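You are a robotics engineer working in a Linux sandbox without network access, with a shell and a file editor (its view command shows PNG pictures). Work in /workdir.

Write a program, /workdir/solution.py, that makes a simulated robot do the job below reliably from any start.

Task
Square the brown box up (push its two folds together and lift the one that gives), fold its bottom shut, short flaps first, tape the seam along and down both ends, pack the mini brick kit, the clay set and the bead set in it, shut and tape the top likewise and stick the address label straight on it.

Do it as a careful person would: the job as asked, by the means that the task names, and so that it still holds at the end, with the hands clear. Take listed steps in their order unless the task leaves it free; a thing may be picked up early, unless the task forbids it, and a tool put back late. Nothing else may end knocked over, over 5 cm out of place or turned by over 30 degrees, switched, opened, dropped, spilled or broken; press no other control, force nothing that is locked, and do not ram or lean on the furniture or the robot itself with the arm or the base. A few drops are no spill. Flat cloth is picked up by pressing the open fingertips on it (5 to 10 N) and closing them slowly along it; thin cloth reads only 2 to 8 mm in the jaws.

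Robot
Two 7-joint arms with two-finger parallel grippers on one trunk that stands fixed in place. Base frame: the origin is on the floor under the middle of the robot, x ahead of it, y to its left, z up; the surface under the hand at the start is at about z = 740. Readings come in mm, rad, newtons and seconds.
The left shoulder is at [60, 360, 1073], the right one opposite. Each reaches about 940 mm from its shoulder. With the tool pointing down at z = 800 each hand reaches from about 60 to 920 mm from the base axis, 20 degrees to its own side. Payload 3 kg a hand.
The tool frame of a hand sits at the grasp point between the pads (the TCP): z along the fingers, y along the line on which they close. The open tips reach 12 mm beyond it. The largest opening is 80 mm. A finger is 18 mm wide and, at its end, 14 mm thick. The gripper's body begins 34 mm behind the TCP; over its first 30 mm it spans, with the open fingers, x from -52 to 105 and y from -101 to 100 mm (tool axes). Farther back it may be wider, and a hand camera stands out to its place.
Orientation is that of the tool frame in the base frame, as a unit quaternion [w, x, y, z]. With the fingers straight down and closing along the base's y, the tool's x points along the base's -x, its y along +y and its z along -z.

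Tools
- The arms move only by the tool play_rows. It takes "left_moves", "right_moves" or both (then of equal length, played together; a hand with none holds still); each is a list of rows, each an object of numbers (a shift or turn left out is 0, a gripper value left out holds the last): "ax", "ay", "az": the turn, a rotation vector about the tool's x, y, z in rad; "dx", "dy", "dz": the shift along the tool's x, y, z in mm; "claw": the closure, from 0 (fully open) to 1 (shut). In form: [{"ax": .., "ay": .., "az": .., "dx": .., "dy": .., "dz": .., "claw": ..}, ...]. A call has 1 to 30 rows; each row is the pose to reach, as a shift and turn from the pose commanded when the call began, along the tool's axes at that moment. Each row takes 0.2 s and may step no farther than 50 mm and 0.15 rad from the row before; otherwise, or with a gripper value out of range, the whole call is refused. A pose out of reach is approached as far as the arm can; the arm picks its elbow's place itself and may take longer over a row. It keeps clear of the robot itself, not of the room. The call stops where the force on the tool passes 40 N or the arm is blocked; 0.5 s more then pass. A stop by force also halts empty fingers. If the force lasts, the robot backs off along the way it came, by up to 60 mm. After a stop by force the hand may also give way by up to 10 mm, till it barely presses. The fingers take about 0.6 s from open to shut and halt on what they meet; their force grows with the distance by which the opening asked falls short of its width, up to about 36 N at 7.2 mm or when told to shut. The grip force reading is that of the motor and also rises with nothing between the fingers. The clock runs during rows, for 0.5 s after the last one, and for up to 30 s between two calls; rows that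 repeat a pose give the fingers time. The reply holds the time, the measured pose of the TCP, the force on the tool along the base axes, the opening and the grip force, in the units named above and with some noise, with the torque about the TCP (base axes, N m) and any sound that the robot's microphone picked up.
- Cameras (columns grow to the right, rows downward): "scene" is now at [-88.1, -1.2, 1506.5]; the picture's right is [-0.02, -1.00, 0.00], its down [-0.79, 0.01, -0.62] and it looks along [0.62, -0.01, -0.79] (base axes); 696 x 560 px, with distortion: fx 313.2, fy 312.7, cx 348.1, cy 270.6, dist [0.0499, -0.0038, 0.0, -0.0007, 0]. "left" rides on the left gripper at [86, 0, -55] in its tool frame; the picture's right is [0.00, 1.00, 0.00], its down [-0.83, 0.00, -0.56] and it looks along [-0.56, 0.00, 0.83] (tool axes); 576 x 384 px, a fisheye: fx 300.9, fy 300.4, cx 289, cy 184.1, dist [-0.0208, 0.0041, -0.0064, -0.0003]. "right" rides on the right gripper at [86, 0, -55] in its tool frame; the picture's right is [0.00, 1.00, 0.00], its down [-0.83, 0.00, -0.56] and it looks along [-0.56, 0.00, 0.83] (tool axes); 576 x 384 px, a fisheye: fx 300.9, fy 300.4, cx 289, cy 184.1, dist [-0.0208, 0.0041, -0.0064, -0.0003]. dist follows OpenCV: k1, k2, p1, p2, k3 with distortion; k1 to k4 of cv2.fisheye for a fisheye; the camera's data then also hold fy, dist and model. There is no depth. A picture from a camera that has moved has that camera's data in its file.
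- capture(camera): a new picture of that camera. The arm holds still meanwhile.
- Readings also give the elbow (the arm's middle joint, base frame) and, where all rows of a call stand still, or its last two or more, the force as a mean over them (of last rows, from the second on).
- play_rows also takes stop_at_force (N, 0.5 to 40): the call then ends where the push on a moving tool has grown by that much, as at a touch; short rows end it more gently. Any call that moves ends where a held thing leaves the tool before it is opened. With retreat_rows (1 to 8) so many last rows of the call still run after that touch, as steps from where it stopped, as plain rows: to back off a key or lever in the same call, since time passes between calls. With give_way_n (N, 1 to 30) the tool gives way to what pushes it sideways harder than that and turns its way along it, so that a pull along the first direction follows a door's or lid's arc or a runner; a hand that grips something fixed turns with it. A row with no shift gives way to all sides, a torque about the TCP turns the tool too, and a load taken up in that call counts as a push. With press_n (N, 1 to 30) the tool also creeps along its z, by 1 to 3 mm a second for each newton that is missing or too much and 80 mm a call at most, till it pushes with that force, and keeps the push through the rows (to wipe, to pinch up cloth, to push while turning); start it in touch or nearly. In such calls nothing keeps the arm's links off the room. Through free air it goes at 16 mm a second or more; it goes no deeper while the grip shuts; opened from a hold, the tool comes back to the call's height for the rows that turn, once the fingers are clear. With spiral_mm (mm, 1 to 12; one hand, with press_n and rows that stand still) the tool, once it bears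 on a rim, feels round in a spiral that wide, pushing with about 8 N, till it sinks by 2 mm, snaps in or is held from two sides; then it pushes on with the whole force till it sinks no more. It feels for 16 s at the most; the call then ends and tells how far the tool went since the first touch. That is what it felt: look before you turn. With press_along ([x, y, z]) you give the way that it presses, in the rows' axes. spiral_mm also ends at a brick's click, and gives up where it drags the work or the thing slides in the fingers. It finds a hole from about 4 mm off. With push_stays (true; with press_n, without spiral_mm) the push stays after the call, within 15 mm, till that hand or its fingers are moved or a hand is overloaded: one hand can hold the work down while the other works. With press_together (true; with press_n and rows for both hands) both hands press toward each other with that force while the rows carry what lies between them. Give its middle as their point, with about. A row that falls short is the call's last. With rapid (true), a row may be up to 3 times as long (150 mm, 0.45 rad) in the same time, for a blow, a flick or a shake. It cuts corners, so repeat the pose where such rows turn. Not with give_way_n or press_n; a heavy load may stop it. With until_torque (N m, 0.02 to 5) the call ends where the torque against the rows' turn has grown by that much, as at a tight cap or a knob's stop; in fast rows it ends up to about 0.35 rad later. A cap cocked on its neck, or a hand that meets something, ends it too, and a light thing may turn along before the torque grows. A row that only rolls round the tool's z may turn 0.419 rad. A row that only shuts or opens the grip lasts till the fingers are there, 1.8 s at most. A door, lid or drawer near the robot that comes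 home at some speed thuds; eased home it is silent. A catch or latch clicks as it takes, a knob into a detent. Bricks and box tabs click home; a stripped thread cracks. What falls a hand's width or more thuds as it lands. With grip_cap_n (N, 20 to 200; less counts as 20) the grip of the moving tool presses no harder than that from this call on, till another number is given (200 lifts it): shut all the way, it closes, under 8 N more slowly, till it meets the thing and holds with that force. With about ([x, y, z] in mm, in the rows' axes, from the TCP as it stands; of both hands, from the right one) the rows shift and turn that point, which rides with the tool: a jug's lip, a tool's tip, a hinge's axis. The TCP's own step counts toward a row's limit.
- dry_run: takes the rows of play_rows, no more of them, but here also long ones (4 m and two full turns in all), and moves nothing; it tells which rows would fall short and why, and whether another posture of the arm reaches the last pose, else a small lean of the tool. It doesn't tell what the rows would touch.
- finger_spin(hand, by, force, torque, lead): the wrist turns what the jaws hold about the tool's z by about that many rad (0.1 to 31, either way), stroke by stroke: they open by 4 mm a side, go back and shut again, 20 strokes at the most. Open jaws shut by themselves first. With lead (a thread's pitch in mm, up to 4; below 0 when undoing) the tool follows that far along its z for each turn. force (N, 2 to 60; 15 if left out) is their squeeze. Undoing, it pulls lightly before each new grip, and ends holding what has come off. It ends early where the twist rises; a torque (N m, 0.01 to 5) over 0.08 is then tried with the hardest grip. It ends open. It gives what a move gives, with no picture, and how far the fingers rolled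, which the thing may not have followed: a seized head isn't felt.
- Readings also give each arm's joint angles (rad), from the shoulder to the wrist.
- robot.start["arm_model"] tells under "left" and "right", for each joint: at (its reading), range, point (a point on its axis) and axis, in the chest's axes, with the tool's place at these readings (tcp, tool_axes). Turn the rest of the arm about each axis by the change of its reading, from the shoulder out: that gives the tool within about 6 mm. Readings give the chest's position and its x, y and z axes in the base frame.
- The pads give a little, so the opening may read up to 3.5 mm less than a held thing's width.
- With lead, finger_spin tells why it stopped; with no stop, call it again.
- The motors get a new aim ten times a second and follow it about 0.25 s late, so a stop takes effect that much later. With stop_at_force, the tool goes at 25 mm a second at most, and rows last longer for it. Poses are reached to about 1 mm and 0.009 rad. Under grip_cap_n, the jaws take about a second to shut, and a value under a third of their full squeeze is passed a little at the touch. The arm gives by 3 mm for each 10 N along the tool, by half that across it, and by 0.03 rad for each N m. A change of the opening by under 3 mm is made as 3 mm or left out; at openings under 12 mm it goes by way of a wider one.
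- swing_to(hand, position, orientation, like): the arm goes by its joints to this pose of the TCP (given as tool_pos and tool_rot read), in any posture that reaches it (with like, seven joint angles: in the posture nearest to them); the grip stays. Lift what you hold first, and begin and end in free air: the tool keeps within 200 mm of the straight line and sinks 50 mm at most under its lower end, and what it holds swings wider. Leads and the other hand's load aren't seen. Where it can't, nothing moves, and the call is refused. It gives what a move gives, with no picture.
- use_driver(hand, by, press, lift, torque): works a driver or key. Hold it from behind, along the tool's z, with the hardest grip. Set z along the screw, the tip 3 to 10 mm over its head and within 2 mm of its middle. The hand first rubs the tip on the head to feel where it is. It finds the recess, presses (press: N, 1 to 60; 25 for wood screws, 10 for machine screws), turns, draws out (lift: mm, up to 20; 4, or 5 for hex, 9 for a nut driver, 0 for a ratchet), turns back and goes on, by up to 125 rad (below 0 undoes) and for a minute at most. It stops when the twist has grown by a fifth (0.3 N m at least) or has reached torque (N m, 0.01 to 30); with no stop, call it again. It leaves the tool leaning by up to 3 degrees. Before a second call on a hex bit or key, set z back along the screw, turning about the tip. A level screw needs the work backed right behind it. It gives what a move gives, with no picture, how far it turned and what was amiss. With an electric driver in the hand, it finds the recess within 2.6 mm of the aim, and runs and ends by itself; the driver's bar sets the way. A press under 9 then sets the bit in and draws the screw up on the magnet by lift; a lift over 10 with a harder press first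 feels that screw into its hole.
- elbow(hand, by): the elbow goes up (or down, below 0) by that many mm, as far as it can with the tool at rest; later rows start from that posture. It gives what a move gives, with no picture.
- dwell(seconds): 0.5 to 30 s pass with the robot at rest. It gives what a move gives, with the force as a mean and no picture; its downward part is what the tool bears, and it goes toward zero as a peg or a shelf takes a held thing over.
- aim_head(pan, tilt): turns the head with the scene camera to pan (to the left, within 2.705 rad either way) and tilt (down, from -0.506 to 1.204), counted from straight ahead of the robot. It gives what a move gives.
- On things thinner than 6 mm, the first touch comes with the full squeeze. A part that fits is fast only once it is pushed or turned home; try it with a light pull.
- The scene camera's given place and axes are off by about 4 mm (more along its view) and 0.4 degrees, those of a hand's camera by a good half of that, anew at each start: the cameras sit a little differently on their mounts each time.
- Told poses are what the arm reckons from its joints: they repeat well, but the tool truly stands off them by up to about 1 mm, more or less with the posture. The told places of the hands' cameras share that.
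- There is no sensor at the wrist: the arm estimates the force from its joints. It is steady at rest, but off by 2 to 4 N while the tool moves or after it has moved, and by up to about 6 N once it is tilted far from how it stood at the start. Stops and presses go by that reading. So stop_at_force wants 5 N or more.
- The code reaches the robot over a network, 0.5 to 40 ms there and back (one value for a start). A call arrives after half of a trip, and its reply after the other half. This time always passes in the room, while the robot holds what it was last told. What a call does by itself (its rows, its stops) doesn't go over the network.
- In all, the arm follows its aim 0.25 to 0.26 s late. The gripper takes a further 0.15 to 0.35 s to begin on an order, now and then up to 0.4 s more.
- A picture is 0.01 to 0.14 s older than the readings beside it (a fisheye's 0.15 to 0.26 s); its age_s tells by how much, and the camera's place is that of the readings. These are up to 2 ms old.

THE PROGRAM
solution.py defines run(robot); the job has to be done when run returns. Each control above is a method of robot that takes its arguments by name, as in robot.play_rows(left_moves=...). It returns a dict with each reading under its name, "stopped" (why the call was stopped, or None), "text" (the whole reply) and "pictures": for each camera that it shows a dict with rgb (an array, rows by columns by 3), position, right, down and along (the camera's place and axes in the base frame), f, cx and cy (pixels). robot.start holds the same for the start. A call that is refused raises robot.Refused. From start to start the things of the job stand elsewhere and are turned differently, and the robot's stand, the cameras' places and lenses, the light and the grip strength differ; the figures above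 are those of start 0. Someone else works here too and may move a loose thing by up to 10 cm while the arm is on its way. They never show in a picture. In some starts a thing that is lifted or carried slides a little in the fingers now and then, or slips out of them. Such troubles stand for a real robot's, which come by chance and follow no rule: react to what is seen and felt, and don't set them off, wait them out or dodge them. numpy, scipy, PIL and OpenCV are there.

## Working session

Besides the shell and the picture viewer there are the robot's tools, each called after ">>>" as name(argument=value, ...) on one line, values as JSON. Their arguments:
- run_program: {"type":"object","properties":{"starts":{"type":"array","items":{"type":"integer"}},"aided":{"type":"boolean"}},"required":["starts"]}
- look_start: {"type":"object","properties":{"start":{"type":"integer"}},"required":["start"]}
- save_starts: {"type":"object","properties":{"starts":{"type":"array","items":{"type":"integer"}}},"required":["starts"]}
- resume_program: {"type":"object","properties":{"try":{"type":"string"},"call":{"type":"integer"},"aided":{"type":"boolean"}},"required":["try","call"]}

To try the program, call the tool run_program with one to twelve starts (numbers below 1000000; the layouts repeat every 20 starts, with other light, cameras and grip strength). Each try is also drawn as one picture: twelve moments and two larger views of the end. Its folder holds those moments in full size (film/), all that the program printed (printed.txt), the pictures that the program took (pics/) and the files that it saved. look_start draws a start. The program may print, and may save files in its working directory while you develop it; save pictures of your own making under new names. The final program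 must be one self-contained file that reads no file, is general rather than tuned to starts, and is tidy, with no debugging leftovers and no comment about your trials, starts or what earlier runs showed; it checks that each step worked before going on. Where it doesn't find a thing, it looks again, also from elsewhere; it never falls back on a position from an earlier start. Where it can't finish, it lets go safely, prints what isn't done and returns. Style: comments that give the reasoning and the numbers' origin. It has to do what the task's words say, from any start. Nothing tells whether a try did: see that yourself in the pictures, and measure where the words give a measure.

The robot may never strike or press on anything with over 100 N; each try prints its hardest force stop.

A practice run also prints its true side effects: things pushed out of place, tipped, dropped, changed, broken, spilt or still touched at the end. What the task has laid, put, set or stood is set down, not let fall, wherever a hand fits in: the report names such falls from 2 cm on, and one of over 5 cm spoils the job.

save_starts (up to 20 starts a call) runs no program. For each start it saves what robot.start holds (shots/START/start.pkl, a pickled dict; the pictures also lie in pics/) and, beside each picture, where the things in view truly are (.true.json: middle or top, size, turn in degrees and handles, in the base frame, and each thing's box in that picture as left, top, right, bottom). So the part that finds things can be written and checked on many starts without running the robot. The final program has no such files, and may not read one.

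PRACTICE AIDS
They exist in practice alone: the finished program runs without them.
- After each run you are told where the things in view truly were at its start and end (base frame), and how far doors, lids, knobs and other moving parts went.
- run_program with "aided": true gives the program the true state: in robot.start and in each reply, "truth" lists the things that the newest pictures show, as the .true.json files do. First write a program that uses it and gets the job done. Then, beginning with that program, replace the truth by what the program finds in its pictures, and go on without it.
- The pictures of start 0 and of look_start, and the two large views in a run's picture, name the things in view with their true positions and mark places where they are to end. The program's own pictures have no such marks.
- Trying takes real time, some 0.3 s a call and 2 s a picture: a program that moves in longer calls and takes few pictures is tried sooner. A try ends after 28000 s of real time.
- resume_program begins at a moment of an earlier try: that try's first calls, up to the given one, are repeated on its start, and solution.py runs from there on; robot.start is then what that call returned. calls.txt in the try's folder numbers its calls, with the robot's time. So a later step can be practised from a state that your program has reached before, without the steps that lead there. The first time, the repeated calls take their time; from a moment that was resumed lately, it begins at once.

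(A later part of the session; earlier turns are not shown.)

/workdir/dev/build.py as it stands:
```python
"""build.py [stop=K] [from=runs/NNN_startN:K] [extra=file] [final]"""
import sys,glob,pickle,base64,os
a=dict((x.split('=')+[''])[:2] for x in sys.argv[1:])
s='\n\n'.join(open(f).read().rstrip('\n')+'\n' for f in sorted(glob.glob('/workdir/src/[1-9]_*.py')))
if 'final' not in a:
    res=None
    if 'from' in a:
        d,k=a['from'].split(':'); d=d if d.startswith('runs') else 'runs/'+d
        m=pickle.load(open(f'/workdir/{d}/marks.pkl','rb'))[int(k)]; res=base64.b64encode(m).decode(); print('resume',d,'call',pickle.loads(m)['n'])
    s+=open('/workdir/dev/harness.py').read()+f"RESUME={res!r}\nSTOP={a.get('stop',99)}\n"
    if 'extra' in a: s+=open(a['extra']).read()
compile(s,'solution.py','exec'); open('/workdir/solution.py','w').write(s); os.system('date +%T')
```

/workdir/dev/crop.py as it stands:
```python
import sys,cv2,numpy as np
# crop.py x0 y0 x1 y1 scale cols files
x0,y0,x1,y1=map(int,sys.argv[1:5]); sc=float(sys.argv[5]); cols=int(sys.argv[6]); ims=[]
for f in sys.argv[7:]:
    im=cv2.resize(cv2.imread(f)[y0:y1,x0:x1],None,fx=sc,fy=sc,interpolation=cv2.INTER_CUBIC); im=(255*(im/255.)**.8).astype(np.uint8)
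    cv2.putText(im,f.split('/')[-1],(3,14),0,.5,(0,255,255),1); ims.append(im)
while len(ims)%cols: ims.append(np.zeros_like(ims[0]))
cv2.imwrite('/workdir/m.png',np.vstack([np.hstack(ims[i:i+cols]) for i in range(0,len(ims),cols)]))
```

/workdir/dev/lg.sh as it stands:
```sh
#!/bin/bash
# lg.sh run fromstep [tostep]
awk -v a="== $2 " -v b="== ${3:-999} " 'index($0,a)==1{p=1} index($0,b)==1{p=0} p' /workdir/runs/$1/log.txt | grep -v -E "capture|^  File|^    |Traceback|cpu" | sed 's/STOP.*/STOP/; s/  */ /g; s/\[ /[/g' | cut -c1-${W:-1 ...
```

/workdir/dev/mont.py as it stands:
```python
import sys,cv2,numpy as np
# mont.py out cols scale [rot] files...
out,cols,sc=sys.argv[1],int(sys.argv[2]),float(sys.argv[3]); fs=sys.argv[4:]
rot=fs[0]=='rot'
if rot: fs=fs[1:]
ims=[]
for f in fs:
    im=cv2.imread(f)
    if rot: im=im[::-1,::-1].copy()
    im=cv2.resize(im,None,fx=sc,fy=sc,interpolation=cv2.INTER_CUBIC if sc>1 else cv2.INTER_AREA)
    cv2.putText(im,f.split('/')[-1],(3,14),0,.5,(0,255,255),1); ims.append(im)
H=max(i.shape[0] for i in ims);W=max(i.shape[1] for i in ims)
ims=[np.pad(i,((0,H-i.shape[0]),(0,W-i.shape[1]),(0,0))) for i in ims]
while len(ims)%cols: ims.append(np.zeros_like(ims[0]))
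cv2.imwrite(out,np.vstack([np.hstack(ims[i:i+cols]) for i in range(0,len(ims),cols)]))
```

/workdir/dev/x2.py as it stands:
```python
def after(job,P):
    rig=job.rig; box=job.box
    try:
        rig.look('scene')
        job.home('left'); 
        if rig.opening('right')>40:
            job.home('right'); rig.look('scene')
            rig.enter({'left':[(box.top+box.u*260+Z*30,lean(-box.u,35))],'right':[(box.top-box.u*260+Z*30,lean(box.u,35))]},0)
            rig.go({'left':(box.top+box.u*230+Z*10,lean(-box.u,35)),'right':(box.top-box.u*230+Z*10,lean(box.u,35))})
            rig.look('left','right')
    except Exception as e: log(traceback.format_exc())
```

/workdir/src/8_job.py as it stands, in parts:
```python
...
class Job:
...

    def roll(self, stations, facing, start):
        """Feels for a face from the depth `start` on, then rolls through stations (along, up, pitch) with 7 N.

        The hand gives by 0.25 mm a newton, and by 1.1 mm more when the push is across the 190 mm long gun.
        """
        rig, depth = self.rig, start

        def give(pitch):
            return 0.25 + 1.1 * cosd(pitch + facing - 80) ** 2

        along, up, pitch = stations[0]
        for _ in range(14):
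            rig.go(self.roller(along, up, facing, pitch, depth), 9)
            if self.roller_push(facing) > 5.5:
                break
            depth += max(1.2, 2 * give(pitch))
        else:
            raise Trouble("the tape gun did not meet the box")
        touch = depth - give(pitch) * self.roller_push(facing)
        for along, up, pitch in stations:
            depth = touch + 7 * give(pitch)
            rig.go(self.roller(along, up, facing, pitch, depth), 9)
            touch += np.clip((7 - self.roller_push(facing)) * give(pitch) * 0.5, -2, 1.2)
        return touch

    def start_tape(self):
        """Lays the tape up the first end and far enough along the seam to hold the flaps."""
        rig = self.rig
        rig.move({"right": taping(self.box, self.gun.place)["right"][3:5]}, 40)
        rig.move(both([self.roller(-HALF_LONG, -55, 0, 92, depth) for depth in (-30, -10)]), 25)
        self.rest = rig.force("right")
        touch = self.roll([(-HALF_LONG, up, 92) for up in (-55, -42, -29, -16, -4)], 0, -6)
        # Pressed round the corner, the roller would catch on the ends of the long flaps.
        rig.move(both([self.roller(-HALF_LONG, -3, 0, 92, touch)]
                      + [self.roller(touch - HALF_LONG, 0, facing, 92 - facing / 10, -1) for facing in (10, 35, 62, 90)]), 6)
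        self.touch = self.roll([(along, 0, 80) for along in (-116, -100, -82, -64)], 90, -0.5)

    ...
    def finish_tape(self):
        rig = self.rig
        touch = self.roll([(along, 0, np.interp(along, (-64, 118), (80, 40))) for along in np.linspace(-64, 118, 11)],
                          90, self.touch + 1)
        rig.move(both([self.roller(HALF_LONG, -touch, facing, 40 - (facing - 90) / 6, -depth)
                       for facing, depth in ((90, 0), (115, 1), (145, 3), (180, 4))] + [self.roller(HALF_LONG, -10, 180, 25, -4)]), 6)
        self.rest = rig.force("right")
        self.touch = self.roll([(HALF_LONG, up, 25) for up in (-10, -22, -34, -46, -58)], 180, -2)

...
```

View /workdir/m.png

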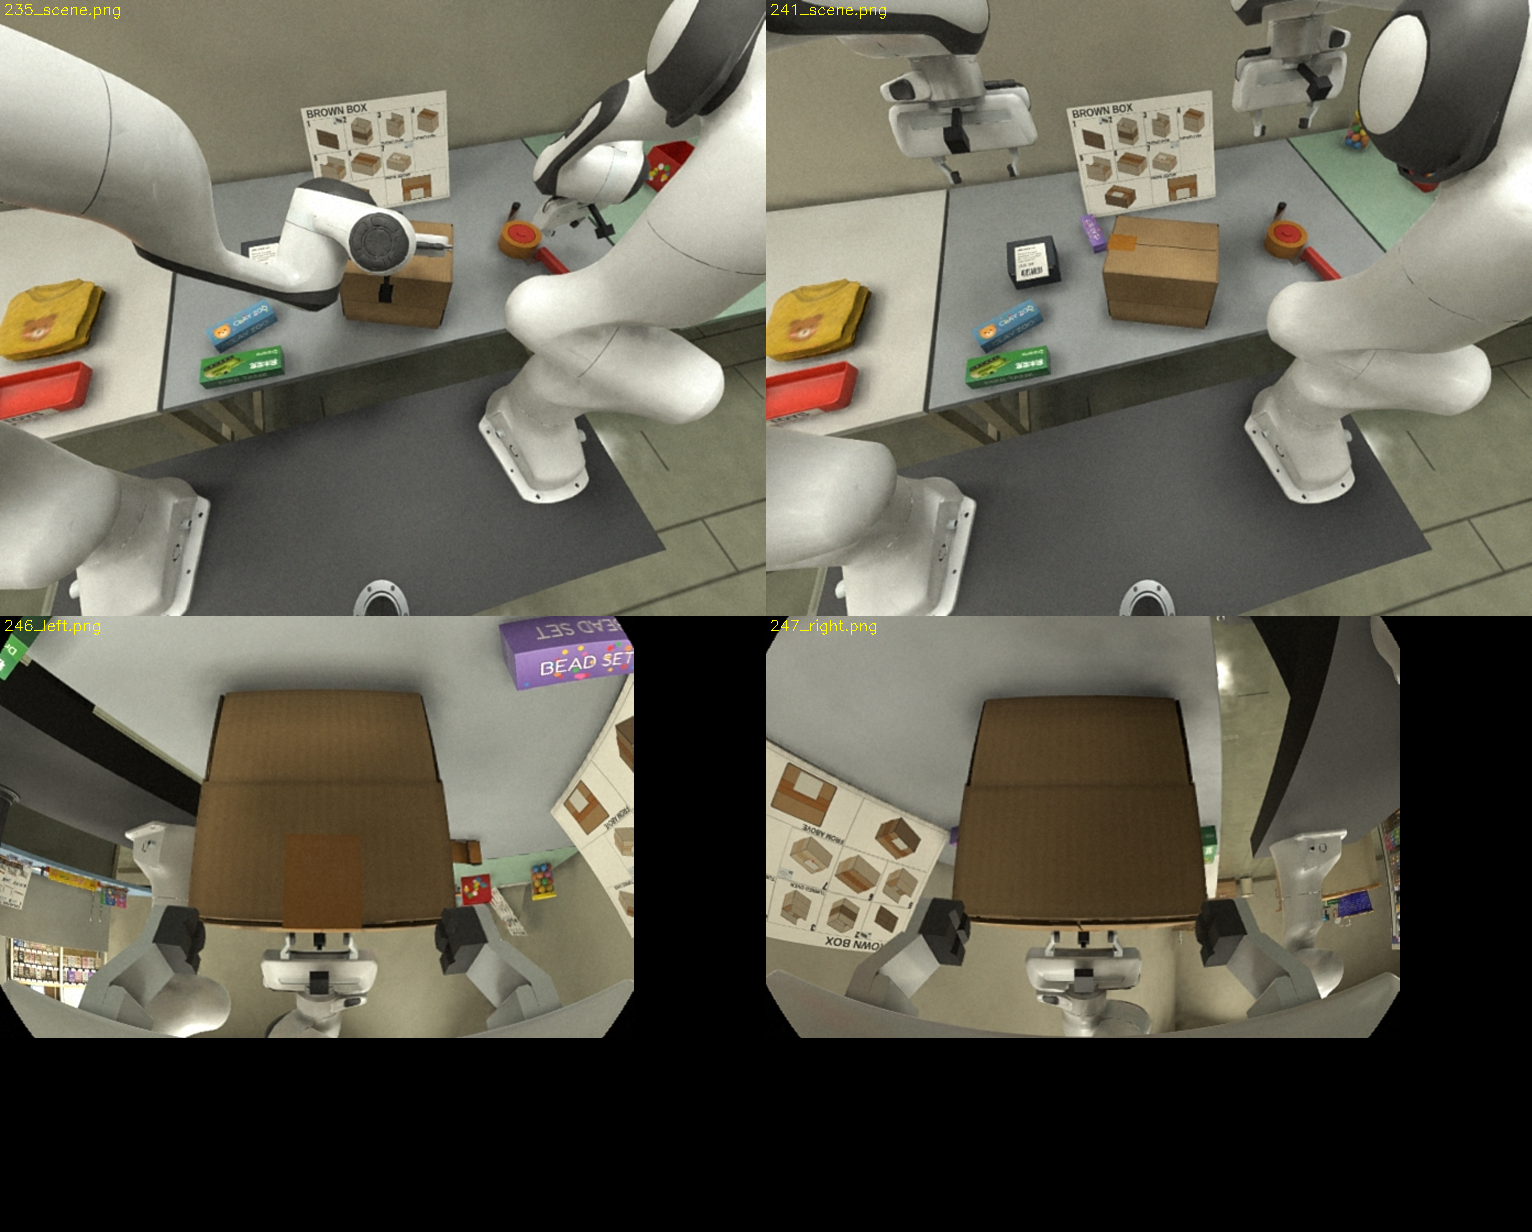

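```bash
cd /workdir; for r in 016 017 018; do echo "== $r"; sed -n '/^def run/,$p' runs/${r}_start7/solution.py | cut -c1-200 | tail -32; done | tail -75; grep -v -E "SHORT|  q \[|out of reach" runs/017_start7/log.txt | cut -c1-130 | tail -32
```

```text
    def tip(s,a,b,t=20): return at(c+s*w*(88.5-a)+Z*(51+b),lean(-s*w,t))+(0.2,)
    def run(L,**kw): return g.path(left=[tip(1,*x) for x in L],right=[tip(-1,*x) for x in L],**kw)
    g.go('left',V(520,-50,1100),turn(Z,-90)@DOWN)
    run([(-25,130),(-6,60)]); g.dwell(.5); g.say('ready'); joints(g)
    for P in((10,57),(28,46),(42,25),(46,8),(46,1)):
        run([P],step=5); g.say(f'{P}')
    g.cap('scene')
    run([(44,20),(20,55),(-20,130)],step=10); g.say('released')
    c,u,v,w=boxframe(g)
    RL=lean(-u,0)
    G=V(479,-596,769); Rg=turn(Z,10); W=lambda x,y,z:G+Rg@V(x,y,z); GR=DOWN@turn(Z,180)@turn(Y,30)
    g.path(left=[(c+u*70+Z*190,RL,0)],right=[(V(420,-480,1050),turn(Z,90)@DOWN,.4)])
    g.go('left',c+u*70+Z*110,step=20);g.say(); g.go('left',c+u*70+Z*70,step=6); g.say()
    for i in range(8):
        g.by('left',V(0,0,-2)); g.say()
        if g.force('left')[2]>26: break
    g.path(right=[(W(-90,-17,140),Rg@GR,.4)])
    g.path(right=[(W(-65,-17,40),Rg@GR,.4),(W(-45,-17,6),Rg@GR,.4)],step=15); g.say('at handle'); joints(g)
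    g.grip('right',1); g.by('right',V(0,0,150),step=15); g.say('lift'); g.cap('scene')
    IH=V(186.5,-33.5,-6)
    P=lambda a,b,al:gunpose2(c+u*a+Z*(52.75+b),u,Z,al,IH,GR)
    g.path(right=[P(-170,-50,115)]); g.say('poised'); joints(g); g.cap('scene'); g.cap('left'); g.cap('right')
== 017
def run(robot):
    g=Rig(robot); c=V(478.5,-175.5,876); u=Y
    G=V(479,-596,769); Rg=turn(Z,10); W=lambda x,y,z:G+Rg@V(x,y,z); GR=DOWN@turn(Z,180)@turn(Y,30)
    g.swing('right',W(-90,-17,140),Rg@GR,like=[-.4,.2,-.2,2.45,1.6,.4,.6]); joints(g)
    g.path(right=[(W(-65,-17,40),Rg@GR,.4),(W(-45,-17,6),Rg@GR,.4)],step=15); g.say('at handle'); joints(g)
    g.grip('right',1); g.by('right',V(0,0,200),step=15); g.say('lift')
    IH=V(186.5,-33.5,-6)
    P=lambda a,b,al:gunpose2(c+u*a+Z*(52.75+b),u,Z,al,IH,GR)
    g.path(right=[P(-170,-50,120)]); g.say('poised'); joints(g); g.cap('scene')
    def say(t):
        print(t,'F',g.force('right')-f0,'L',g.force('left'),'tq',np.array2string(torque(g,'right'),precision=2),'w',g.width('right'),'err',g.pose('right')[0]-g.cmd['right'][0])
    g.path(right=[P(-145,-50,120)],step=10); f0=g.force('right'); a=-145
    while a<-120:
        a+=2; g.path(right=[P(a,-50,120)]); say(a)
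        if (g.force('right')-f0)[1]<-6: break
    g.cap('scene')
    for b in(-40,-25,-10,0):
        g.path(right=[P(a,b,120)],step=5); say(f'b {b}')
    g.cap('scene')
    r=-123.5-a
    for t in(30,60,90):
        g.path(right=[P(-123.5-r*cosd(t),r*sind(t),120)],step=5); say(f'corner {t}')
    for a in(-100,-70,-40):
        g.path(right=[P(a,r,115)],step=8); say(f'a {a}')
    g.cap('scene'); joints(g); g.say()
== 018
def run(robot):
    g=Rig(robot); c=V(478.5,-175.5,876); u=Y; GR=DOWN@turn(Z,180)@turn(Y,30)
    IH=V(186.5,-33.5,-6); f0=V(0,-1.6,-5)
    P=lambda a,b,al:gunpose2(c+u*a+Z*(52.75+b),u,Z,al,IH,GR)
    def say(t):
        print(t,'F',g.force('right')-f0,'L',g.force('left'),'tq',np.array2string(torque(g,'right'),precision=2),'w',g.width('right'),'err',g.pose('right')[0]-g.cmd['right'][0])
    for t in(30,60,90):
        g.path(right=[P(-123.5-9*cosd(t),11*sind(t),120-t/4)],step=5); say(f'corner {t}')
    b=11
    def roll(a,al):
        nonlocal b
        g.path(right=[P(a,b,al)],step=8); say(f'a {a} b {b:.1f}'); b+=np.clip(((g.force('right')-f0)[2]-7)*.3,-2,2)
    roll(-110,90); roll(-80,90); roll(-50,95)
    g.by('left',V(0,30,30),step=10)
    p,R=lookpose(V(560,170,900),c+u*123+Z*20,-X)
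    g.path(left=[(V(520,100,1050),g.cmd['left'][1])]); g.cap('scene'); g.say()
    g.path(left=[(V(560,330,1000),lean(-Y,20))])
    roll(0,75); roll(50,60); roll(90,50); roll(118,45); g.cap('scene'); g.say(); joints(g)
    for t in(20,45,70,90):
        g.path(right=[P(123.5+11*sind(t),b*cosd(t),40-t/9)],step=5); say(f'corner {t}')
    for b in(-15,-35,-55):
        g.path(right=[P(133,b,30)],step=5); say(f'b {b}')
    g.cap('scene'); g.cap('left'); g.say()
    for al in(40,48,55,62,70):
        g.path(right=[P(136,-56,al)],step=8); say(f'al {al}')
    g.path(right=[P(150,-70,70)],step=5); say('pull'); g.cap('scene'); g.say()
[2] t=169.5 at handle | l p[ 481 -106  940] F[-0.9  3.1 24.3] w79.2 | r p[ 437 -621  775] F[-0.8 -1.7 -0.1] w48.0
      box [391.0, -172.0, 876.0] -90.0 90 bbf=90 btf=4 bw=92 fbf=90 ftf=0 lbf=98 ltf=-1 lw=88 rbf=96 rw=88
[4] t=174.6 lift | l p[ 481 -106  940] F[-0.5  3.4 23.9] w79.2 | r p[ 437 -620  975] F[ 0.6 -1.6 -4.9] w22.0
      box [391.0, -172.0, 876.0] -90.0 90 bbf=90 btf=4 bw=92 fbf=90 ftf=0 lbf=98 ltf=-1 lw=88 rbf=96 rw=88
[5] t=179.4 poised | l p[ 481 -106  940] F[-0.7  3.1 24.5] w79.2 | r p[ 472 -468 1023] F[ 0.2 -1.6 -5. ] w22.0
      box [391.0, -172.0, 876.0] -90.0 90 bbf=90 btf=4 bw=92 fbf=90 ftf=0 lbf=98 ltf=-1 lw=88 rbf=96 rw=88
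-143 F [-0.2 -0.2 -0.6] L [-0.1  2.7 24.6] tq [-0.11 -0.12 -0.2 ] w 22.0 err [-0.2  0.1 -0.3]
-141 F [-1.7 -0.5  0.2] L [-0.1  2.6 24.5] tq [-0.12 -0.16 -0.21] w 22.0 err [-0.5  0.5  0.6]
-139 F [-0.9 -0.2 -0.2] L [ 0.2  2.3 24. ] tq [-0.12 -0.12 -0.22] w 22.0 err [-0.7 -0.1  0.5]
-137 F [-0.9  0.  -0.1] L [-0.3  2.9 24.8] tq [-0.15 -0.07 -0.19] w 22.0 err [ 0.1 -0.  -0.2]
-135 F [-1.4 -0.2 -0.1] L [-0.4  2.9 24.9] tq [-0.32 -0.08 -0.32] w 22.0 err [-0.2 -0.4 -0. ]
-133 F [-0.2 -3.   0.2] L [-0.2  2.6 24.5] tq [-0.5  -0.08 -0.32] w 22.0 err [-0.7 -1.3  0.9]
   # 14 ['heard: rip']
-131 F [-0.2 -4.6  0.1] L [-0.1  2.9 24.6] tq [-0.74 -0.1  -0.27] w 22.0 err [-1.1 -1.7  0.4]
-129 F [-0.9 -6.4 -0.8] L [-0.2  3.  24.5] tq [-0.95 -0.09 -0.26] w 22.0 err [-0.9 -2.5  0.1]
b -40 F [-0.8 -4.8 -1. ] L [-0.1  3.3 24.8] tq [-0.95 -0.03 -0.35] w 22.0 err [-1.2 -2.1 -0.2]
   # 18 ['heard: rip']
b -25 F [-0.6 -4.7 -1.9] L [ 0.4  2.2 23. ] tq [-1.03 -0.09 -0.39] w 22.0 err [-1.1 -2.3 -0. ]
   # 19 ['heard: rip']
b -10 F [-0.7 -4.5 -0.6] L [-0.1  3.2 24.6] tq [-1.03  0.02 -0.32] w 22.0 err [-0.4 -1.7  0.2]
b 0 F [-1.1 -5.7  0.1] L [-0.5  3.3 25.1] tq [-0.99 -0.09 -0.21] w 22.0 err [-1.2 -1.7 -0. ]
   # 22 ['heard: rip']
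corner 30 F [-2.1 -4.1  2.5] L [-0.1  2.8 24.4] tq [-0.81 -0.07 -0.35] w 22.0 err [-0.5 -2.5  0.7]
corner 60 F [-1.  -5.2  3.6] L [-0.3  2.9 24.6] tq [-0.6  -0.12 -0.3 ] w 22.0 err [-0.6 -2.3  1.5]
corner 90 F [-0.6 -8.1  4.2] L [ 0.2  2.5 24.2] tq [-0.95 -0.14 -0.36] w 22.0 err [-1.2 -2.7  2.6]
a -100 F [ -1.9 -21.4  26.5] L [ 1.9  4.6 23.8] tq [-1.32 -0.27 -0.46] w 23.8 err [-2.5 -8.  10.1]
   # 26 ['heard: rip', 'stopped in row 3 (right hand): the force on the tool passed its limit at 42 N (the readings are from after
a -70 F [-1.   0.7 -1.1] L [-1.6  0.1  2.4] tq [-0.25 -0.13 -0.21] w 22.0 err [0. 0. 0.]
   # 27 ['heard: rip']
a -40 F [-1.8 -2.3  8.5] L [-2.4 -0.6  2.3] tq [ 0.77 -0.27 -0.03] w 22.0 err [-1.   0.3  3.1]
[28] t=197.0  | l p[ 482 -106  940] F[-2.4 -0.6  2.3] w79.9 | r p[ 472 -324 1092] F[-0.2 -3.5  3.3] w22.0
      box [393.0, -160.0, 876.0] -90.0 90 bbf=90 btf=4 bw=92 fbf=90 ftf=0 lbf=98 ltf=-1 lw=88 rbf=96 rw=88
```

```bash
cd /workdir; grep -v -E "SHORT|  q \[|out of reach" runs/018_start7/log.txt | cut -c1-130 | head -24; python dev/crop.py 250 150 500 330 2.4 2 runs/017_start7/pics/187_scene.png runs/018_start7/pics/*_scene.png runs/028_start7/pics/241_scene.png
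```

```text
   # 1 ['heard: rip']
corner 30 F [ 1.  -1.3  0.6] L [ 0.   2.9 24.4] tq [-0.34 -0.09 -0.18] w 22.0 err [1.1 0.6 1.2]
corner 60 F [ 0.4  0.5 -0.6] L [-0.4  1.3 23.4] tq [-0.15 -0.01 -0.22] w 22.0 err [0.5 1.1 1.2]
corner 90 F [ 0.2  0.4 -0.1] L [-0.6  2.4 24.6] tq [-0.11 -0.08 -0.19] w 22.0 err [0.2 0.4 2.1]
a -110 b 11.0 F [ 0.1  0.3 -0.7] L [ 0.7  3.5 23.5] tq [ 0.02 -0.15 -0.05] w 22.0 err [0.7 0.5 2.5]
a -80 b 9.0 F [ 1.3 -0.1  1.1] L [ 0.8  3.2 23.8] tq [ 0.03  0.1  -0.08] w 22.0 err [0.5 0.5 3. ]
a -50 b 7.2 F [ 0.8 -1.2  1.2] L [ 0.8  3.8 24. ] tq [-0.01  0.11 -0.1 ] w 22.0 err [0.9 1.3 3.9]
[9] t=202.1  | l p[ 519  100 1040] F[-0.4 -2.  -0.2] w80.1 | r p[ 474 -274 1122] F[-0.3  0.  -4.7] w22.0
      box [389.0, -160.0, 876.0] -90.0 90 bbf=90 bw=92 fbf=90 ftf=1 lbf=98 ltf=-1 lw=88 rbf=96 rw=88
   # 11 ['heard: snap, rip, rip']
a 0 b 5.5 F [-0.8  1.6  1.9] L [-0.1  0.3  0.6] tq [-0.06 -0.09 -0.18] w 22.0 err [-0.5  0.8  6.7]
   # 12 ['heard: rip, rip']
a 50 b 4.0 F [ 0.7 -0.6  8.6] L [ 0.  -0.7  2.2] tq [-0.44  0.21 -0.22] w 22.0 err [ 0.3 -1.   8.2]
a 90 b 4.4 F [ 0.2 -0.3  8.5] L [ 0.2 -0.7  2.1] tq [-0.49  0.17 -0.25] w 22.0 err [0. 0. 0.]
a 118 b 4.9 F [ 0.7 -0.5 13.1] L [ 0.3 -0.3  2.9] tq [-0.83  0.32 -0.25] w 22.0 err [0. 0. 0.]
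[15] t=212.0  | l p[558 330 991] F[ 0.3 -0.3  2.9] w80.1 | r p[ 473  -56 1118] F[ 0.7 -2.1  8.1] w22.0
      box [391.0, -160.0, 876.0] -90.0 90 bbf=90 bw=92 fbf=90 ftf=1 lbf=98 ltf=-1 lw=88 rbf=96 rtf=1 rw=88
corner 20 F [ 1.1  0.3 14.7] L [ 0.1 -0.4  2. ] tq [-0.93  0.18 -0.21] w 22.0 err [0. 0. 0.]
```

View /workdir/m.png

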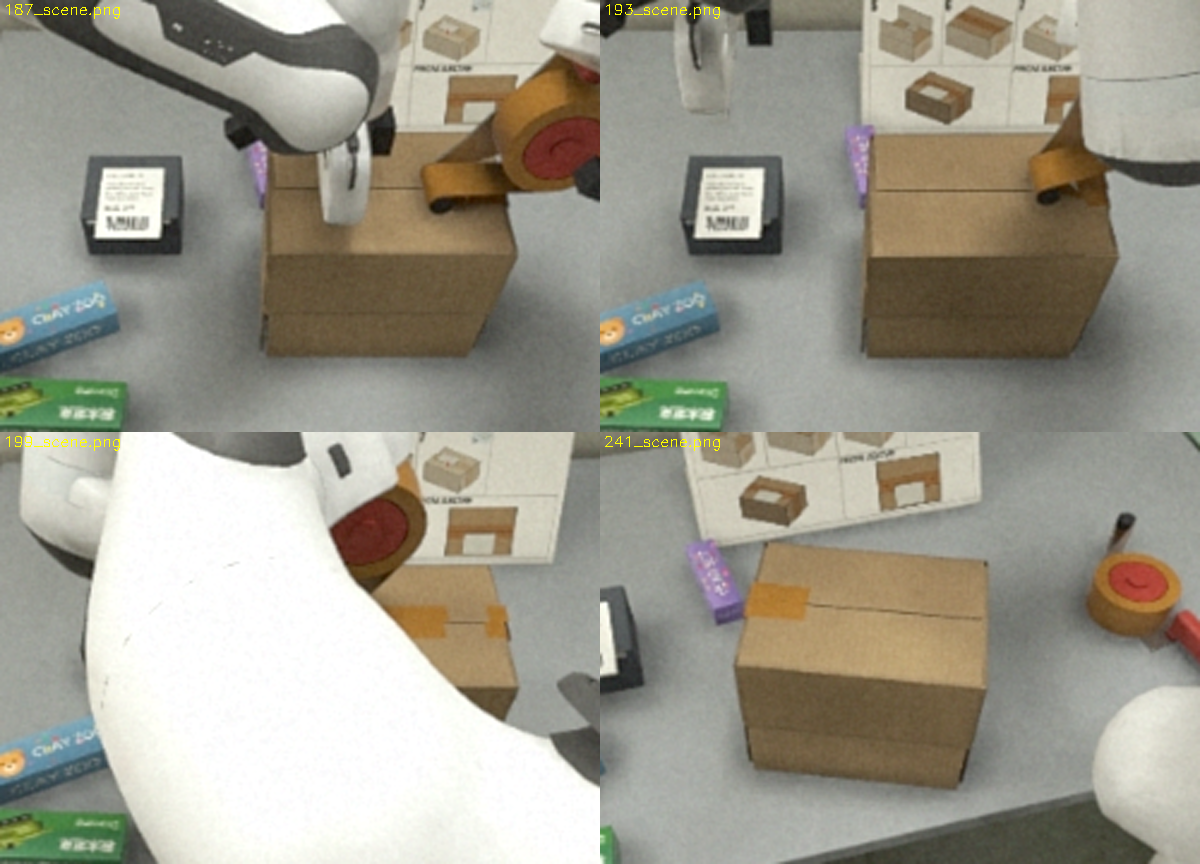

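```bash
cd /workdir; python - <<'E'
p='src/8_job.py'; s=open(p).read()
s=s.replace('''92 - facing / 10, -1) for facing in (10, 35, 62, 90)]), 6)
        self.touch = self.roll([(along, 0, 80) for along in (-116, -100, -82, -64)], 90, -0.5)''','''92 - facing / 4, -1) for facing in (10, 35, 62, 90)]), 6)
        self.touch = self.roll([(along, 0, 68) for along in (-117, -110, -103, -96)], 90, -0.5, 10)''')
s=s.replace('''np.interp(along, (-64, 118), (80, 40))) for along in np.linspace(-64, 118, 11)],
                          90, self.touch + 1)''','''np.interp(along, (-96, 118), (68, 40))) for along in np.linspace(-96, 118, 13)],
                          90, self.touch + 2, 9)''')
s=s.replace("def roll(self, stations, facing, start):","def roll(self, stations, facing, start, force=7):").replace("touch + 7 * give(pitch)","touch + force * give(pitch)").replace("np.clip((7 - self.roller_push","np.clip((force - self.roller_push")
open(p,'w').write(s)
E
python dev/build.py from=026_start7:9 stop=14 extra=dev/x2.py
```

```text
21:32:43
resume runs/026_start7 call 123
```

>>> resume_program(try="runs/026_start7", call=123)

```text
start 7: the program ran to its end; ended at 272 s after 94 calls; force stops 0; side effects: none; picture: runs/029_start7/film.png
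truly, at the start (base frame, mm): brown box middle [470.0, -155.0, 742.0], turned -90.0 degrees; mini brick kit middle [314.0, 197.0, 760.0], turned 87.0 degrees; brown box inside top [425.0, -155.0, 828.0], turned -90.0 degrees; clay set middle [426.0, 196.0, 760.0], turned -67.0 degrees; bead set middle [692.0, -53.0, 757.0], turned 8.0 degrees; address label middle [570.0, 120.0, 815.0], turned -90.0 degrees; label feeder middle [596.0, 120.0, 777.0], turned -90.0 degrees; brown box back top flap middle [564.0, -325.0, 752.0], turned to 0.0 degrees (shut 90.0, open 0.0); brown box front top flap middle [564.0, -155.0, 742.0], turned to 0.0 degrees (shut 90.0, open 0.0); brown box left top flap middle [560.0, -120.0, 749.0], turned to 0.0 degrees (shut 90.0, open 0.0); brown box back wall middle [470.0, -325.0, 752.0], turned to 178.0 degrees (shut 90.0, open 0.0); brown box left wall middle [470.0, -120.0, 749.0], turned to 2.0 degrees (shut 90.0, open 0.0); brown box back bottom flap middle [376.0, -325.0, 752.0], turned to 0.0 degrees (shut 90.0, open 0.0); brown box front bottom flap middle [376.0, -155.0, 742.0], turned to 0.0 degrees (shut 90.0, open 0.0); brown box left bottom flap middle [380.0, -120.0, 749.0], turned to 0.0 degrees (shut 90.0, open 0.0); box leaflet middle [869.0, -260.0, 873.0], turned -90.0 degrees
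truly, at the end (base frame, mm): brown box middle [351.0, -158.0, 876.0], turned -112.0 degrees; mini brick kit middle [314.0, 197.0, 760.0], turned 87.0 degrees; clay set middle [426.0, 196.0, 760.0], turned -67.0 degrees; bead set middle [692.0, -53.0, 757.0], turned 8.0 degrees; address label middle [570.0, 120.0, 815.0], turned -90.0 degrees; brown box left wall middle [477.0, -78.0, 876.0], turned to 89.7 degrees (shut 90.0, open 0.0); brown box right wall middle [386.0, -304.0, 876.0], turned to 89.7 degrees (shut 90.0, open 0.0); brown box left bottom flap middle [460.0, -118.0, 920.0], turned to 93.9 degrees (shut 90.0, open 0.0); brown box right bottom flap middle [402.0, -264.0, 920.0], turned to 93.6 degrees (shut 90.0, open 0.0); brown box left top flap middle [477.0, -78.0, 787.0], turned to -0.0 degrees (shut 90.0, open 0.0); brown box right top flap middle [386.0, -304.0, 787.0], turned to -0.0 degrees (shut 90.0, open 0.0); label feeder middle [596.0, 120.0, 777.0], turned -90.0 degrees; brown box front bottom flap middle [391.0, -174.0, 927.0], turned to 90.5 degrees (shut 90.0, open 0.0); brown box back bottom flap middle [472.0, -207.0, 927.0], turned to 90.3 degrees (shut 90.0, open 0.0); brown box back wall middle [512.0, -223.0, 876.0], turned to 90.3 degrees (shut 90.0, open 0.0); brown box front top flap middle [351.0, -158.0, 783.0], turned to 0.1 degrees (shut 90.0, open 0.0)
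truly, parts that move: brown box back top flap turns from 90 (shut) to 0 (open) degrees: 0 at the start, 0 to 2.3 on the way, 1.1 at the end; brown box front top flap turns from 90 (shut) to 0 (open) degrees: 0 at the start, -1 to 0.1 on the way, 0.1 at the end; brown box left top flap turns from 90 (shut) to 0 (open) degrees: 0 at the start, 0 to 0 on the way, -0 at the end; brown box back wall turns from 90 (shut) to 0 (open) degrees: 178 at the start, 90.3 to 178 on the way, 90.3 at the end; brown box left wall turns from 90 (shut) to 0 (open) degrees: 2 at the start, 2 to 89.7 on the way, 89.7 at the end; brown box back bottom flap turns from 90 (shut) to 0 (open) degrees: 0 at the start, 0 to 90.5 on the way, 90.3 at the end; brown box front bottom flap turns from 90 (shut) to 0 (open) degrees: 0 at the start, 0 to 90.5 on the way, 90.5 at the end; brown box left bottom flap turns from 90 (shut) to 0 (open) degrees: 0 at the start, 0 to 93.9 on the way, 93.9 at the end
reached 14 at 255s
```

```bash
cd /workdir; W=220 dev/lg.sh 029_start7 9 13 | sed 's/ t-0.*//; s/w80//; s/w22//; s/L\[[^]]*\] //' | grep -v hold_down | tail -n +9; python dev/mont.py m.png 3 .8 $(ls runs/029_start7/pics/*.png | tail -3)
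```

```text
 #131 179s roll F[1 0 17]  R[493 -35 1059] F[1 6 -6]  T[1.2 -0.1 -0.5] 
 #132 180s roll F[1 0 18]  R[492 -36 1059] F[2 4 -7]  T[1.2 -0.2 -0.6] 
 #133 181s roll F[1 1 17]  R[492 -37 1072] F[1 4 -9]  T[1.3 0.1 -0.7] | heard: rip 
 #134 182s roll F[1 0 17]  R[491 -39 1085] F[2 5 -8]  T[1.4 -0.2 -0.5] 
 #135 183s roll F[1 0 17]  R[491 -39 1098] F[1 4 -8]  T[1.3 -0.1 -0.7] | heard: rip 
 #136 184s roll F[1 0 17]  R[490 -40 1110] F[1 4 -9]  T[1.5 -0. -0.7] 
 #137 188s start_tape F[0 1 18]  R[462 -114 1129] F[0 -1 -6]  T[0.1 0.3 -0.6] gap35(8, 16) 
 #138 188s roll F[1 1 18]  R[458 -120 1127] F[0 -1 -6]  T[0.4 0.4 -0.5] gap34(8, 16) 
 #139 189s roll F[2 0 17]  R[458 -120 1127] F[-1 -1 -2]  T[0.4 0.4 -0.5] gap35(8, 16) | heard: rip 
 #140 190s roll F[1 1 18]  R[458 -120 1127] F[0 -2 2]  T[0.5 0.4 -0.5] gap35(8, 16) 
 #141 190s roll F[1 1 17]  R[458 -120 1126] F[0 -1 2]  T[0.5 0.3 -0.5] gap35(8, 16) 
 #142 191s roll F[1 1 17]  R[456 -126 1126] F[1 0 3]  T[0.9 0.2 -0.5] gap35(8, 16) 
 #143 192s roll F[2 0 17]  R[454 -132 1126] F[0 1 2]  T[0.7 0.2 -0.4] gap34(8, 16) 
 #144 193s roll F[1 1 18]  R[451 -138 1126] F[0 1 2]  T[0.8 0.1 -0.4] gap35(8, 16) 
== 10 make way for the tape gun (call 144, 193s)
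 #145 195s make_way F[-1 0 4]  | heard: rip 
== 11 tape the bottom's seam (call 156, 203s)
 #157 204s roll F[-2 4 16]  R[451 -138 1126] F[0 1 0]  T[0.6 0.1 -0.4] | heard: rip 
 #158 205s roll F[-2 4 16]  R[451 -138 1126] F[0 1 0]  T[0.6 0.1 -0.4] 
 #159 206s roll F[-2 4 16]  R[442 -162 1124] F[0 0 2]  T[0.7 0. -0.6] 
 #160 207s roll F[-2 4 17]  R[433 -186 1121] F[1 1 2]  T[0.8 0.1 -0.3] | heard: rip 
 #161 208s roll F[-1 3 16]  R[423 -210 1119] F[0 0 3]  T[1. 0.1 -0.4] | heard: rip 
 #162 209s roll F[-2 4 17]  R[414 -233 1116] F[0 0 2]  T[0.9 -0.1 -0.4] | heard: rip 
 #163 210s roll F[-1 3 16]  R[405 -256 1112] F[0 2 3]  T[1.1 -0.1 -0.4] | heard: rip 
 #164 211s roll F[-1 4 16]  R[396 -279 1109] F[0 -1 4]  T[0.9 -0.1 -0.5] | heard: rip 
 #165 212s roll F[-1 4 16]  R[386 -302 1105] F[0 0 2]  T[0.9 0. -0.4] | heard: rip 
 #166 213s roll F[-2 3 16]  R[377 -325 1101] F[0 1 1]  T[1.1 0. -0.4] | heard: rip 
 #167 214s roll F[-1 3 16]  R[369 -348 1096] F[0 0 2]  T[1. -0.1 -0.4] 
 #168 216s roll F[-1 3 16]  R[359 -370 1091] F[0 1 4]  T[1.2 -0.2 -0.5] | heard: rip 
 #169 217s roll F[-1 3 16]  R[350 -392 1087] F[0 0 1]  T[1.1 -0.1 -0.5] | heard: rip 
 #170 218s roll F[-1 3 16]  R[342 -415 1082] F[-1 1 2]  T[1.2 -0.2 -0.5] | heard: rip 
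 #171 222s finish_tape F[-1 3 17]  R[321 -466 1028] F[0 -1 -5]  T[0. 0.2 -0.5] 
 #172 222s roll F[-2 3 16]  R[321 -465 1028] F[-1 -2 -6]  T[-0. 0.1 -0.5] 
 #173 223s roll F[-2 3 17]  R[322 -463 1028] F[-1 -2 -7]  T[0.1 0.3 -0.6] 
 #174 224s roll F[-2 3 16]  R[322 -462 1028] F[-1 -1 -6]  T[0. 0.2 -0.6] 
 #175 225s roll F[-2 3 16]  R[323 -462 1028] F[-2 -3 -6]  T[-0.2 0.3 -0.6] 
 #176 225s roll F[-2 3 16]  R[323 -461 1028] F[-2 -5 -7]  T[-0.2 0.5 -0.6] | heard: rip 
 #177 226s roll F[-2 4 16]  R[323 -460 1028] F[-2 -7 -7]  T[-0.5 0.6 -0.7] 
 #178 227s roll F[-2 4 17]  R[323 -460 1028] F[-2 -7 -7]  T[-0.4 0.6 -0.7] 
 #179 228s roll F[-1 4 17]  R[323 -460 1017] F[-3 -6 -5]  T[-0.6 0.4 -0.5] | heard: rip 
 #180 228s roll F[-2 4 17]  R[323 -460 1005] F[-4 -8 -5]  T[-0.5 0.5 -0.7] 
 #181 229s roll F[-1 3 16]  R[323 -460 992] F[-3 -6 -6]  T[-0.7 0.5 -0.6] | heard: rip 
 #182 230s roll F[-2 4 17]  R[324 -460 980] F[-2 -6 -6]  T[-0.5 0.6 -0.5] 
== 12 cut the tape (call 182, 230s)
 #183 231s cut_tape F[-2 4 17]  R[328 -449 993] F[-3 -6 -7]  T[-0.5 0.7 -0.5] 
 #184 232s cut_tape F[-1 3 16]  R[332 -438 1005] F[-2 -6 -7]  T[-0.5 0.5 -0.7] 
 #185 232s cut_tape F[-1 4 17]  R[336 -428 1016] F[-2 -5 -8]  T[-0.3 0.7 -0.6] 
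 #186 233s cut_tape F[-1 3 17]  R[341 -415 1026] F[-2 -5 -8]  T[-0.3 0.5 -0.7] 
 #187 234s cut_tape F[0 3 16]  R[347 -402 1036] F[-4 -6 -7]  T[-0.3 0.7 -0.7] | heard: snap 
 #188 234s cut_tape F[-1 3 17]  R[343 -411 1036] F[0 0 -7]  T[0.1 0.4 -0.4] 
 #189 235s cut_tape F[-1 3 17]  R[340 -419 1035] F[0 0 -7]  T[0.1 0.3 -0.4] 
 #190 236s cut_tape F[-1 3 17]  R[337 -426 1035] F[-1 0 -7]  T[0.1 0.3 -0.5] 
 #191 237s cut_tape F[-1 3 17]  R[334 -433 1035] F[1 0 -7]  T[0.1 0.2 -0.5] 
 #192 237s cut_tape F[-1 3 17]  R[331 -441 1035] F[0 0 -7]  
 #193 238s cut_tape F[-1 3 16]  R[328 -448 1035] F[0 0 -8]  T[0.2 0.4 -0.3] 
 #194 241s cut_tape F[-1 2 16]  R[334 -434 1180] F[0 -1 -8]  T[0.1 0.4 -0.5] 
```

View /workdir/m.png

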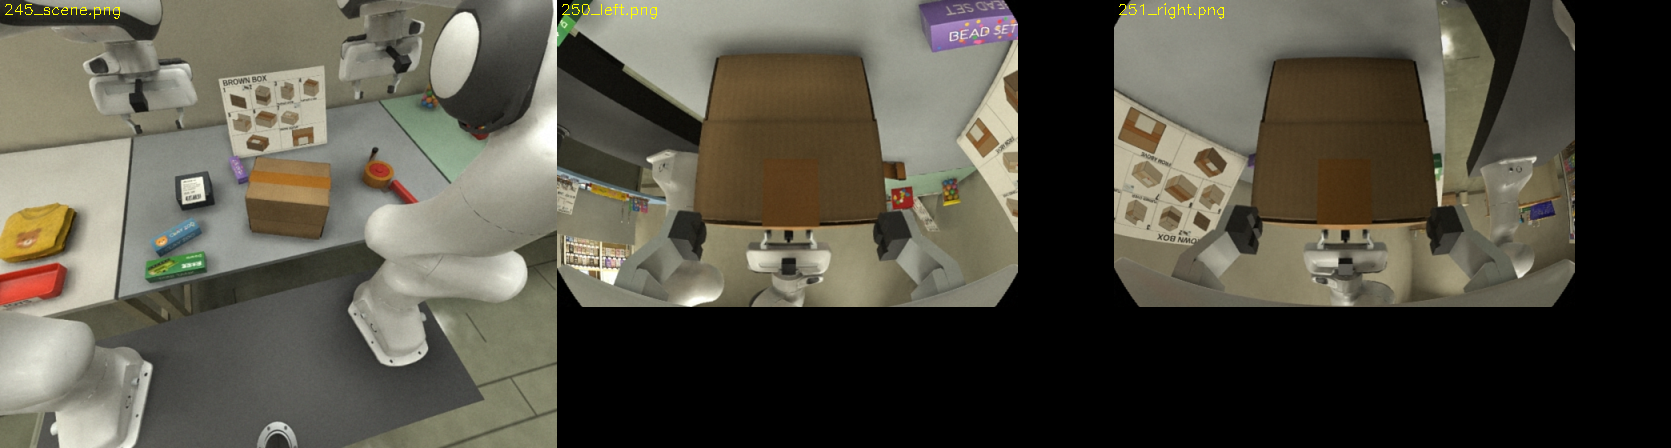

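```bash
cd /workdir; python dev/build.py from=029_start7:14 stop=22
```

```text
21:39:10
resume runs/029_start7 call 204
```

>>> resume_program(try="runs/029_start7", call=204, aided=true)

```text
start 7: the program ran to its end; ended at 475 s after 166 calls; force stops 0; side effects: none; picture: runs/030_start7/film.png
truly, at the start (base frame, mm): brown box middle [470.0, -155.0, 742.0], turned -90.0 degrees; mini brick kit middle [314.0, 197.0, 760.0], turned 87.0 degrees; brown box inside top [425.0, -155.0, 828.0], turned -90.0 degrees; clay set middle [426.0, 196.0, 760.0], turned -67.0 degrees; bead set middle [692.0, -53.0, 757.0], turned 8.0 degrees; address label middle [570.0, 120.0, 815.0], turned -90.0 degrees; label feeder middle [596.0, 120.0, 777.0], turned -90.0 degrees; brown box back top flap middle [564.0, -325.0, 752.0], turned to 0.0 degrees (shut 90.0, open 0.0); brown box front top flap middle [564.0, -155.0, 742.0], turned to 0.0 degrees (shut 90.0, open 0.0); brown box left top flap middle [560.0, -120.0, 749.0], turned to 0.0 degrees (shut 90.0, open 0.0); brown box back wall middle [470.0, -325.0, 752.0], turned to 178.0 degrees (shut 90.0, open 0.0); brown box left wall middle [470.0, -120.0, 749.0], turned to 2.0 degrees (shut 90.0, open 0.0); brown box back bottom flap middle [376.0, -325.0, 752.0], turned to 0.0 degrees (shut 90.0, open 0.0); brown box front bottom flap middle [376.0, -155.0, 742.0], turned to 0.0 degrees (shut 90.0, open 0.0); brown box left bottom flap middle [380.0, -120.0, 749.0], turned to 0.0 degrees (shut 90.0, open 0.0); box leaflet middle [869.0, -260.0, 873.0], turned -90.0 degrees
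truly, at the end (base frame, mm): brown box middle [509.0, -223.0, 792.0], turned -112.0 degrees; mini brick kit middle [398.0, -177.0, 767.0], turned 68.0 degrees; clay set middle [457.0, -203.0, 767.0], turned -112.0 degrees; bead set middle [426.0, -190.0, 804.0], turned -22.0 degrees; address label middle [570.0, 120.0, 815.0], turned -90.0 degrees; brown box left top flap middle [459.0, -115.0, 856.0], turned to 67.3 degrees (shut 90.0, open 0.0); brown box right top flap middle [398.0, -267.0, 855.0], turned to 69.1 degrees (shut 90.0, open 0.0); brown box right wall middle [383.0, -304.0, 792.0], turned to 89.7 degrees (shut 90.0, open 0.0); brown box left wall middle [474.0, -78.0, 792.0], turned to 89.7 degrees (shut 90.0, open 0.0); brown box right bottom flap middle [399.0, -264.0, 746.0], turned to 89.9 degrees (shut 90.0, open 0.0); brown box left bottom flap middle [458.0, -118.0, 746.0], turned to 89.9 degrees (shut 90.0, open 0.0); brown box back top flap middle [308.0, -143.0, 849.0], turned to -81.5 degrees (shut 90.0, open 0.0); brown box front top flap middle [548.0, -239.0, 850.0], turned to -80.8 degrees (shut 90.0, open 0.0); brown box back wall middle [348.0, -159.0, 792.0], turned to 90.3 degrees (shut 90.0, open 0.0); brown box back bottom flap middle [388.0, -175.0, 742.0], turned to 90.0 degrees (shut 90.0, open 0.0); label feeder middle [596.0, 120.0, 777.0], turned -90.0 degrees
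truly, parts that move: brown box back top flap turns from 90 (shut) to 0 (open) degrees: 0 at the start, -82.6 to 2.3 on the way, -81.5 at the end; brown box front top flap turns from 90 (shut) to 0 (open) degrees: 0 at the start, -81.3 to 2.2 on the way, -80.8 at the end; brown box left top flap turns from 90 (shut) to 0 (open) degrees: 0 at the start, 0 to 121.2 on the way, 67.3 at the end; brown box back wall turns from 90 (shut) to 0 (open) degrees: 178 at the start, 90.3 to 178 on the way, 90.3 at the end; brown box left wall turns from 90 (shut) to 0 (open) degrees: 2 at the start, 2 to 89.8 on the way, 89.7 at the end; brown box back bottom flap turns from 90 (shut) to 0 (open) degrees: 0 at the start, 0 to 90.5 on the way, 90 at the end; brown box front bottom flap turns from 90 (shut) to 0 (open) degrees: 0 at the start, 0 to 90.5 on the way, 90.2 at the end; brown box left bottom flap turns from 90 (shut) to 0 (open) degrees: 0 at the start, 0 to 93.9 on the way, 89.9 at the end
reached 22 at 475s
```

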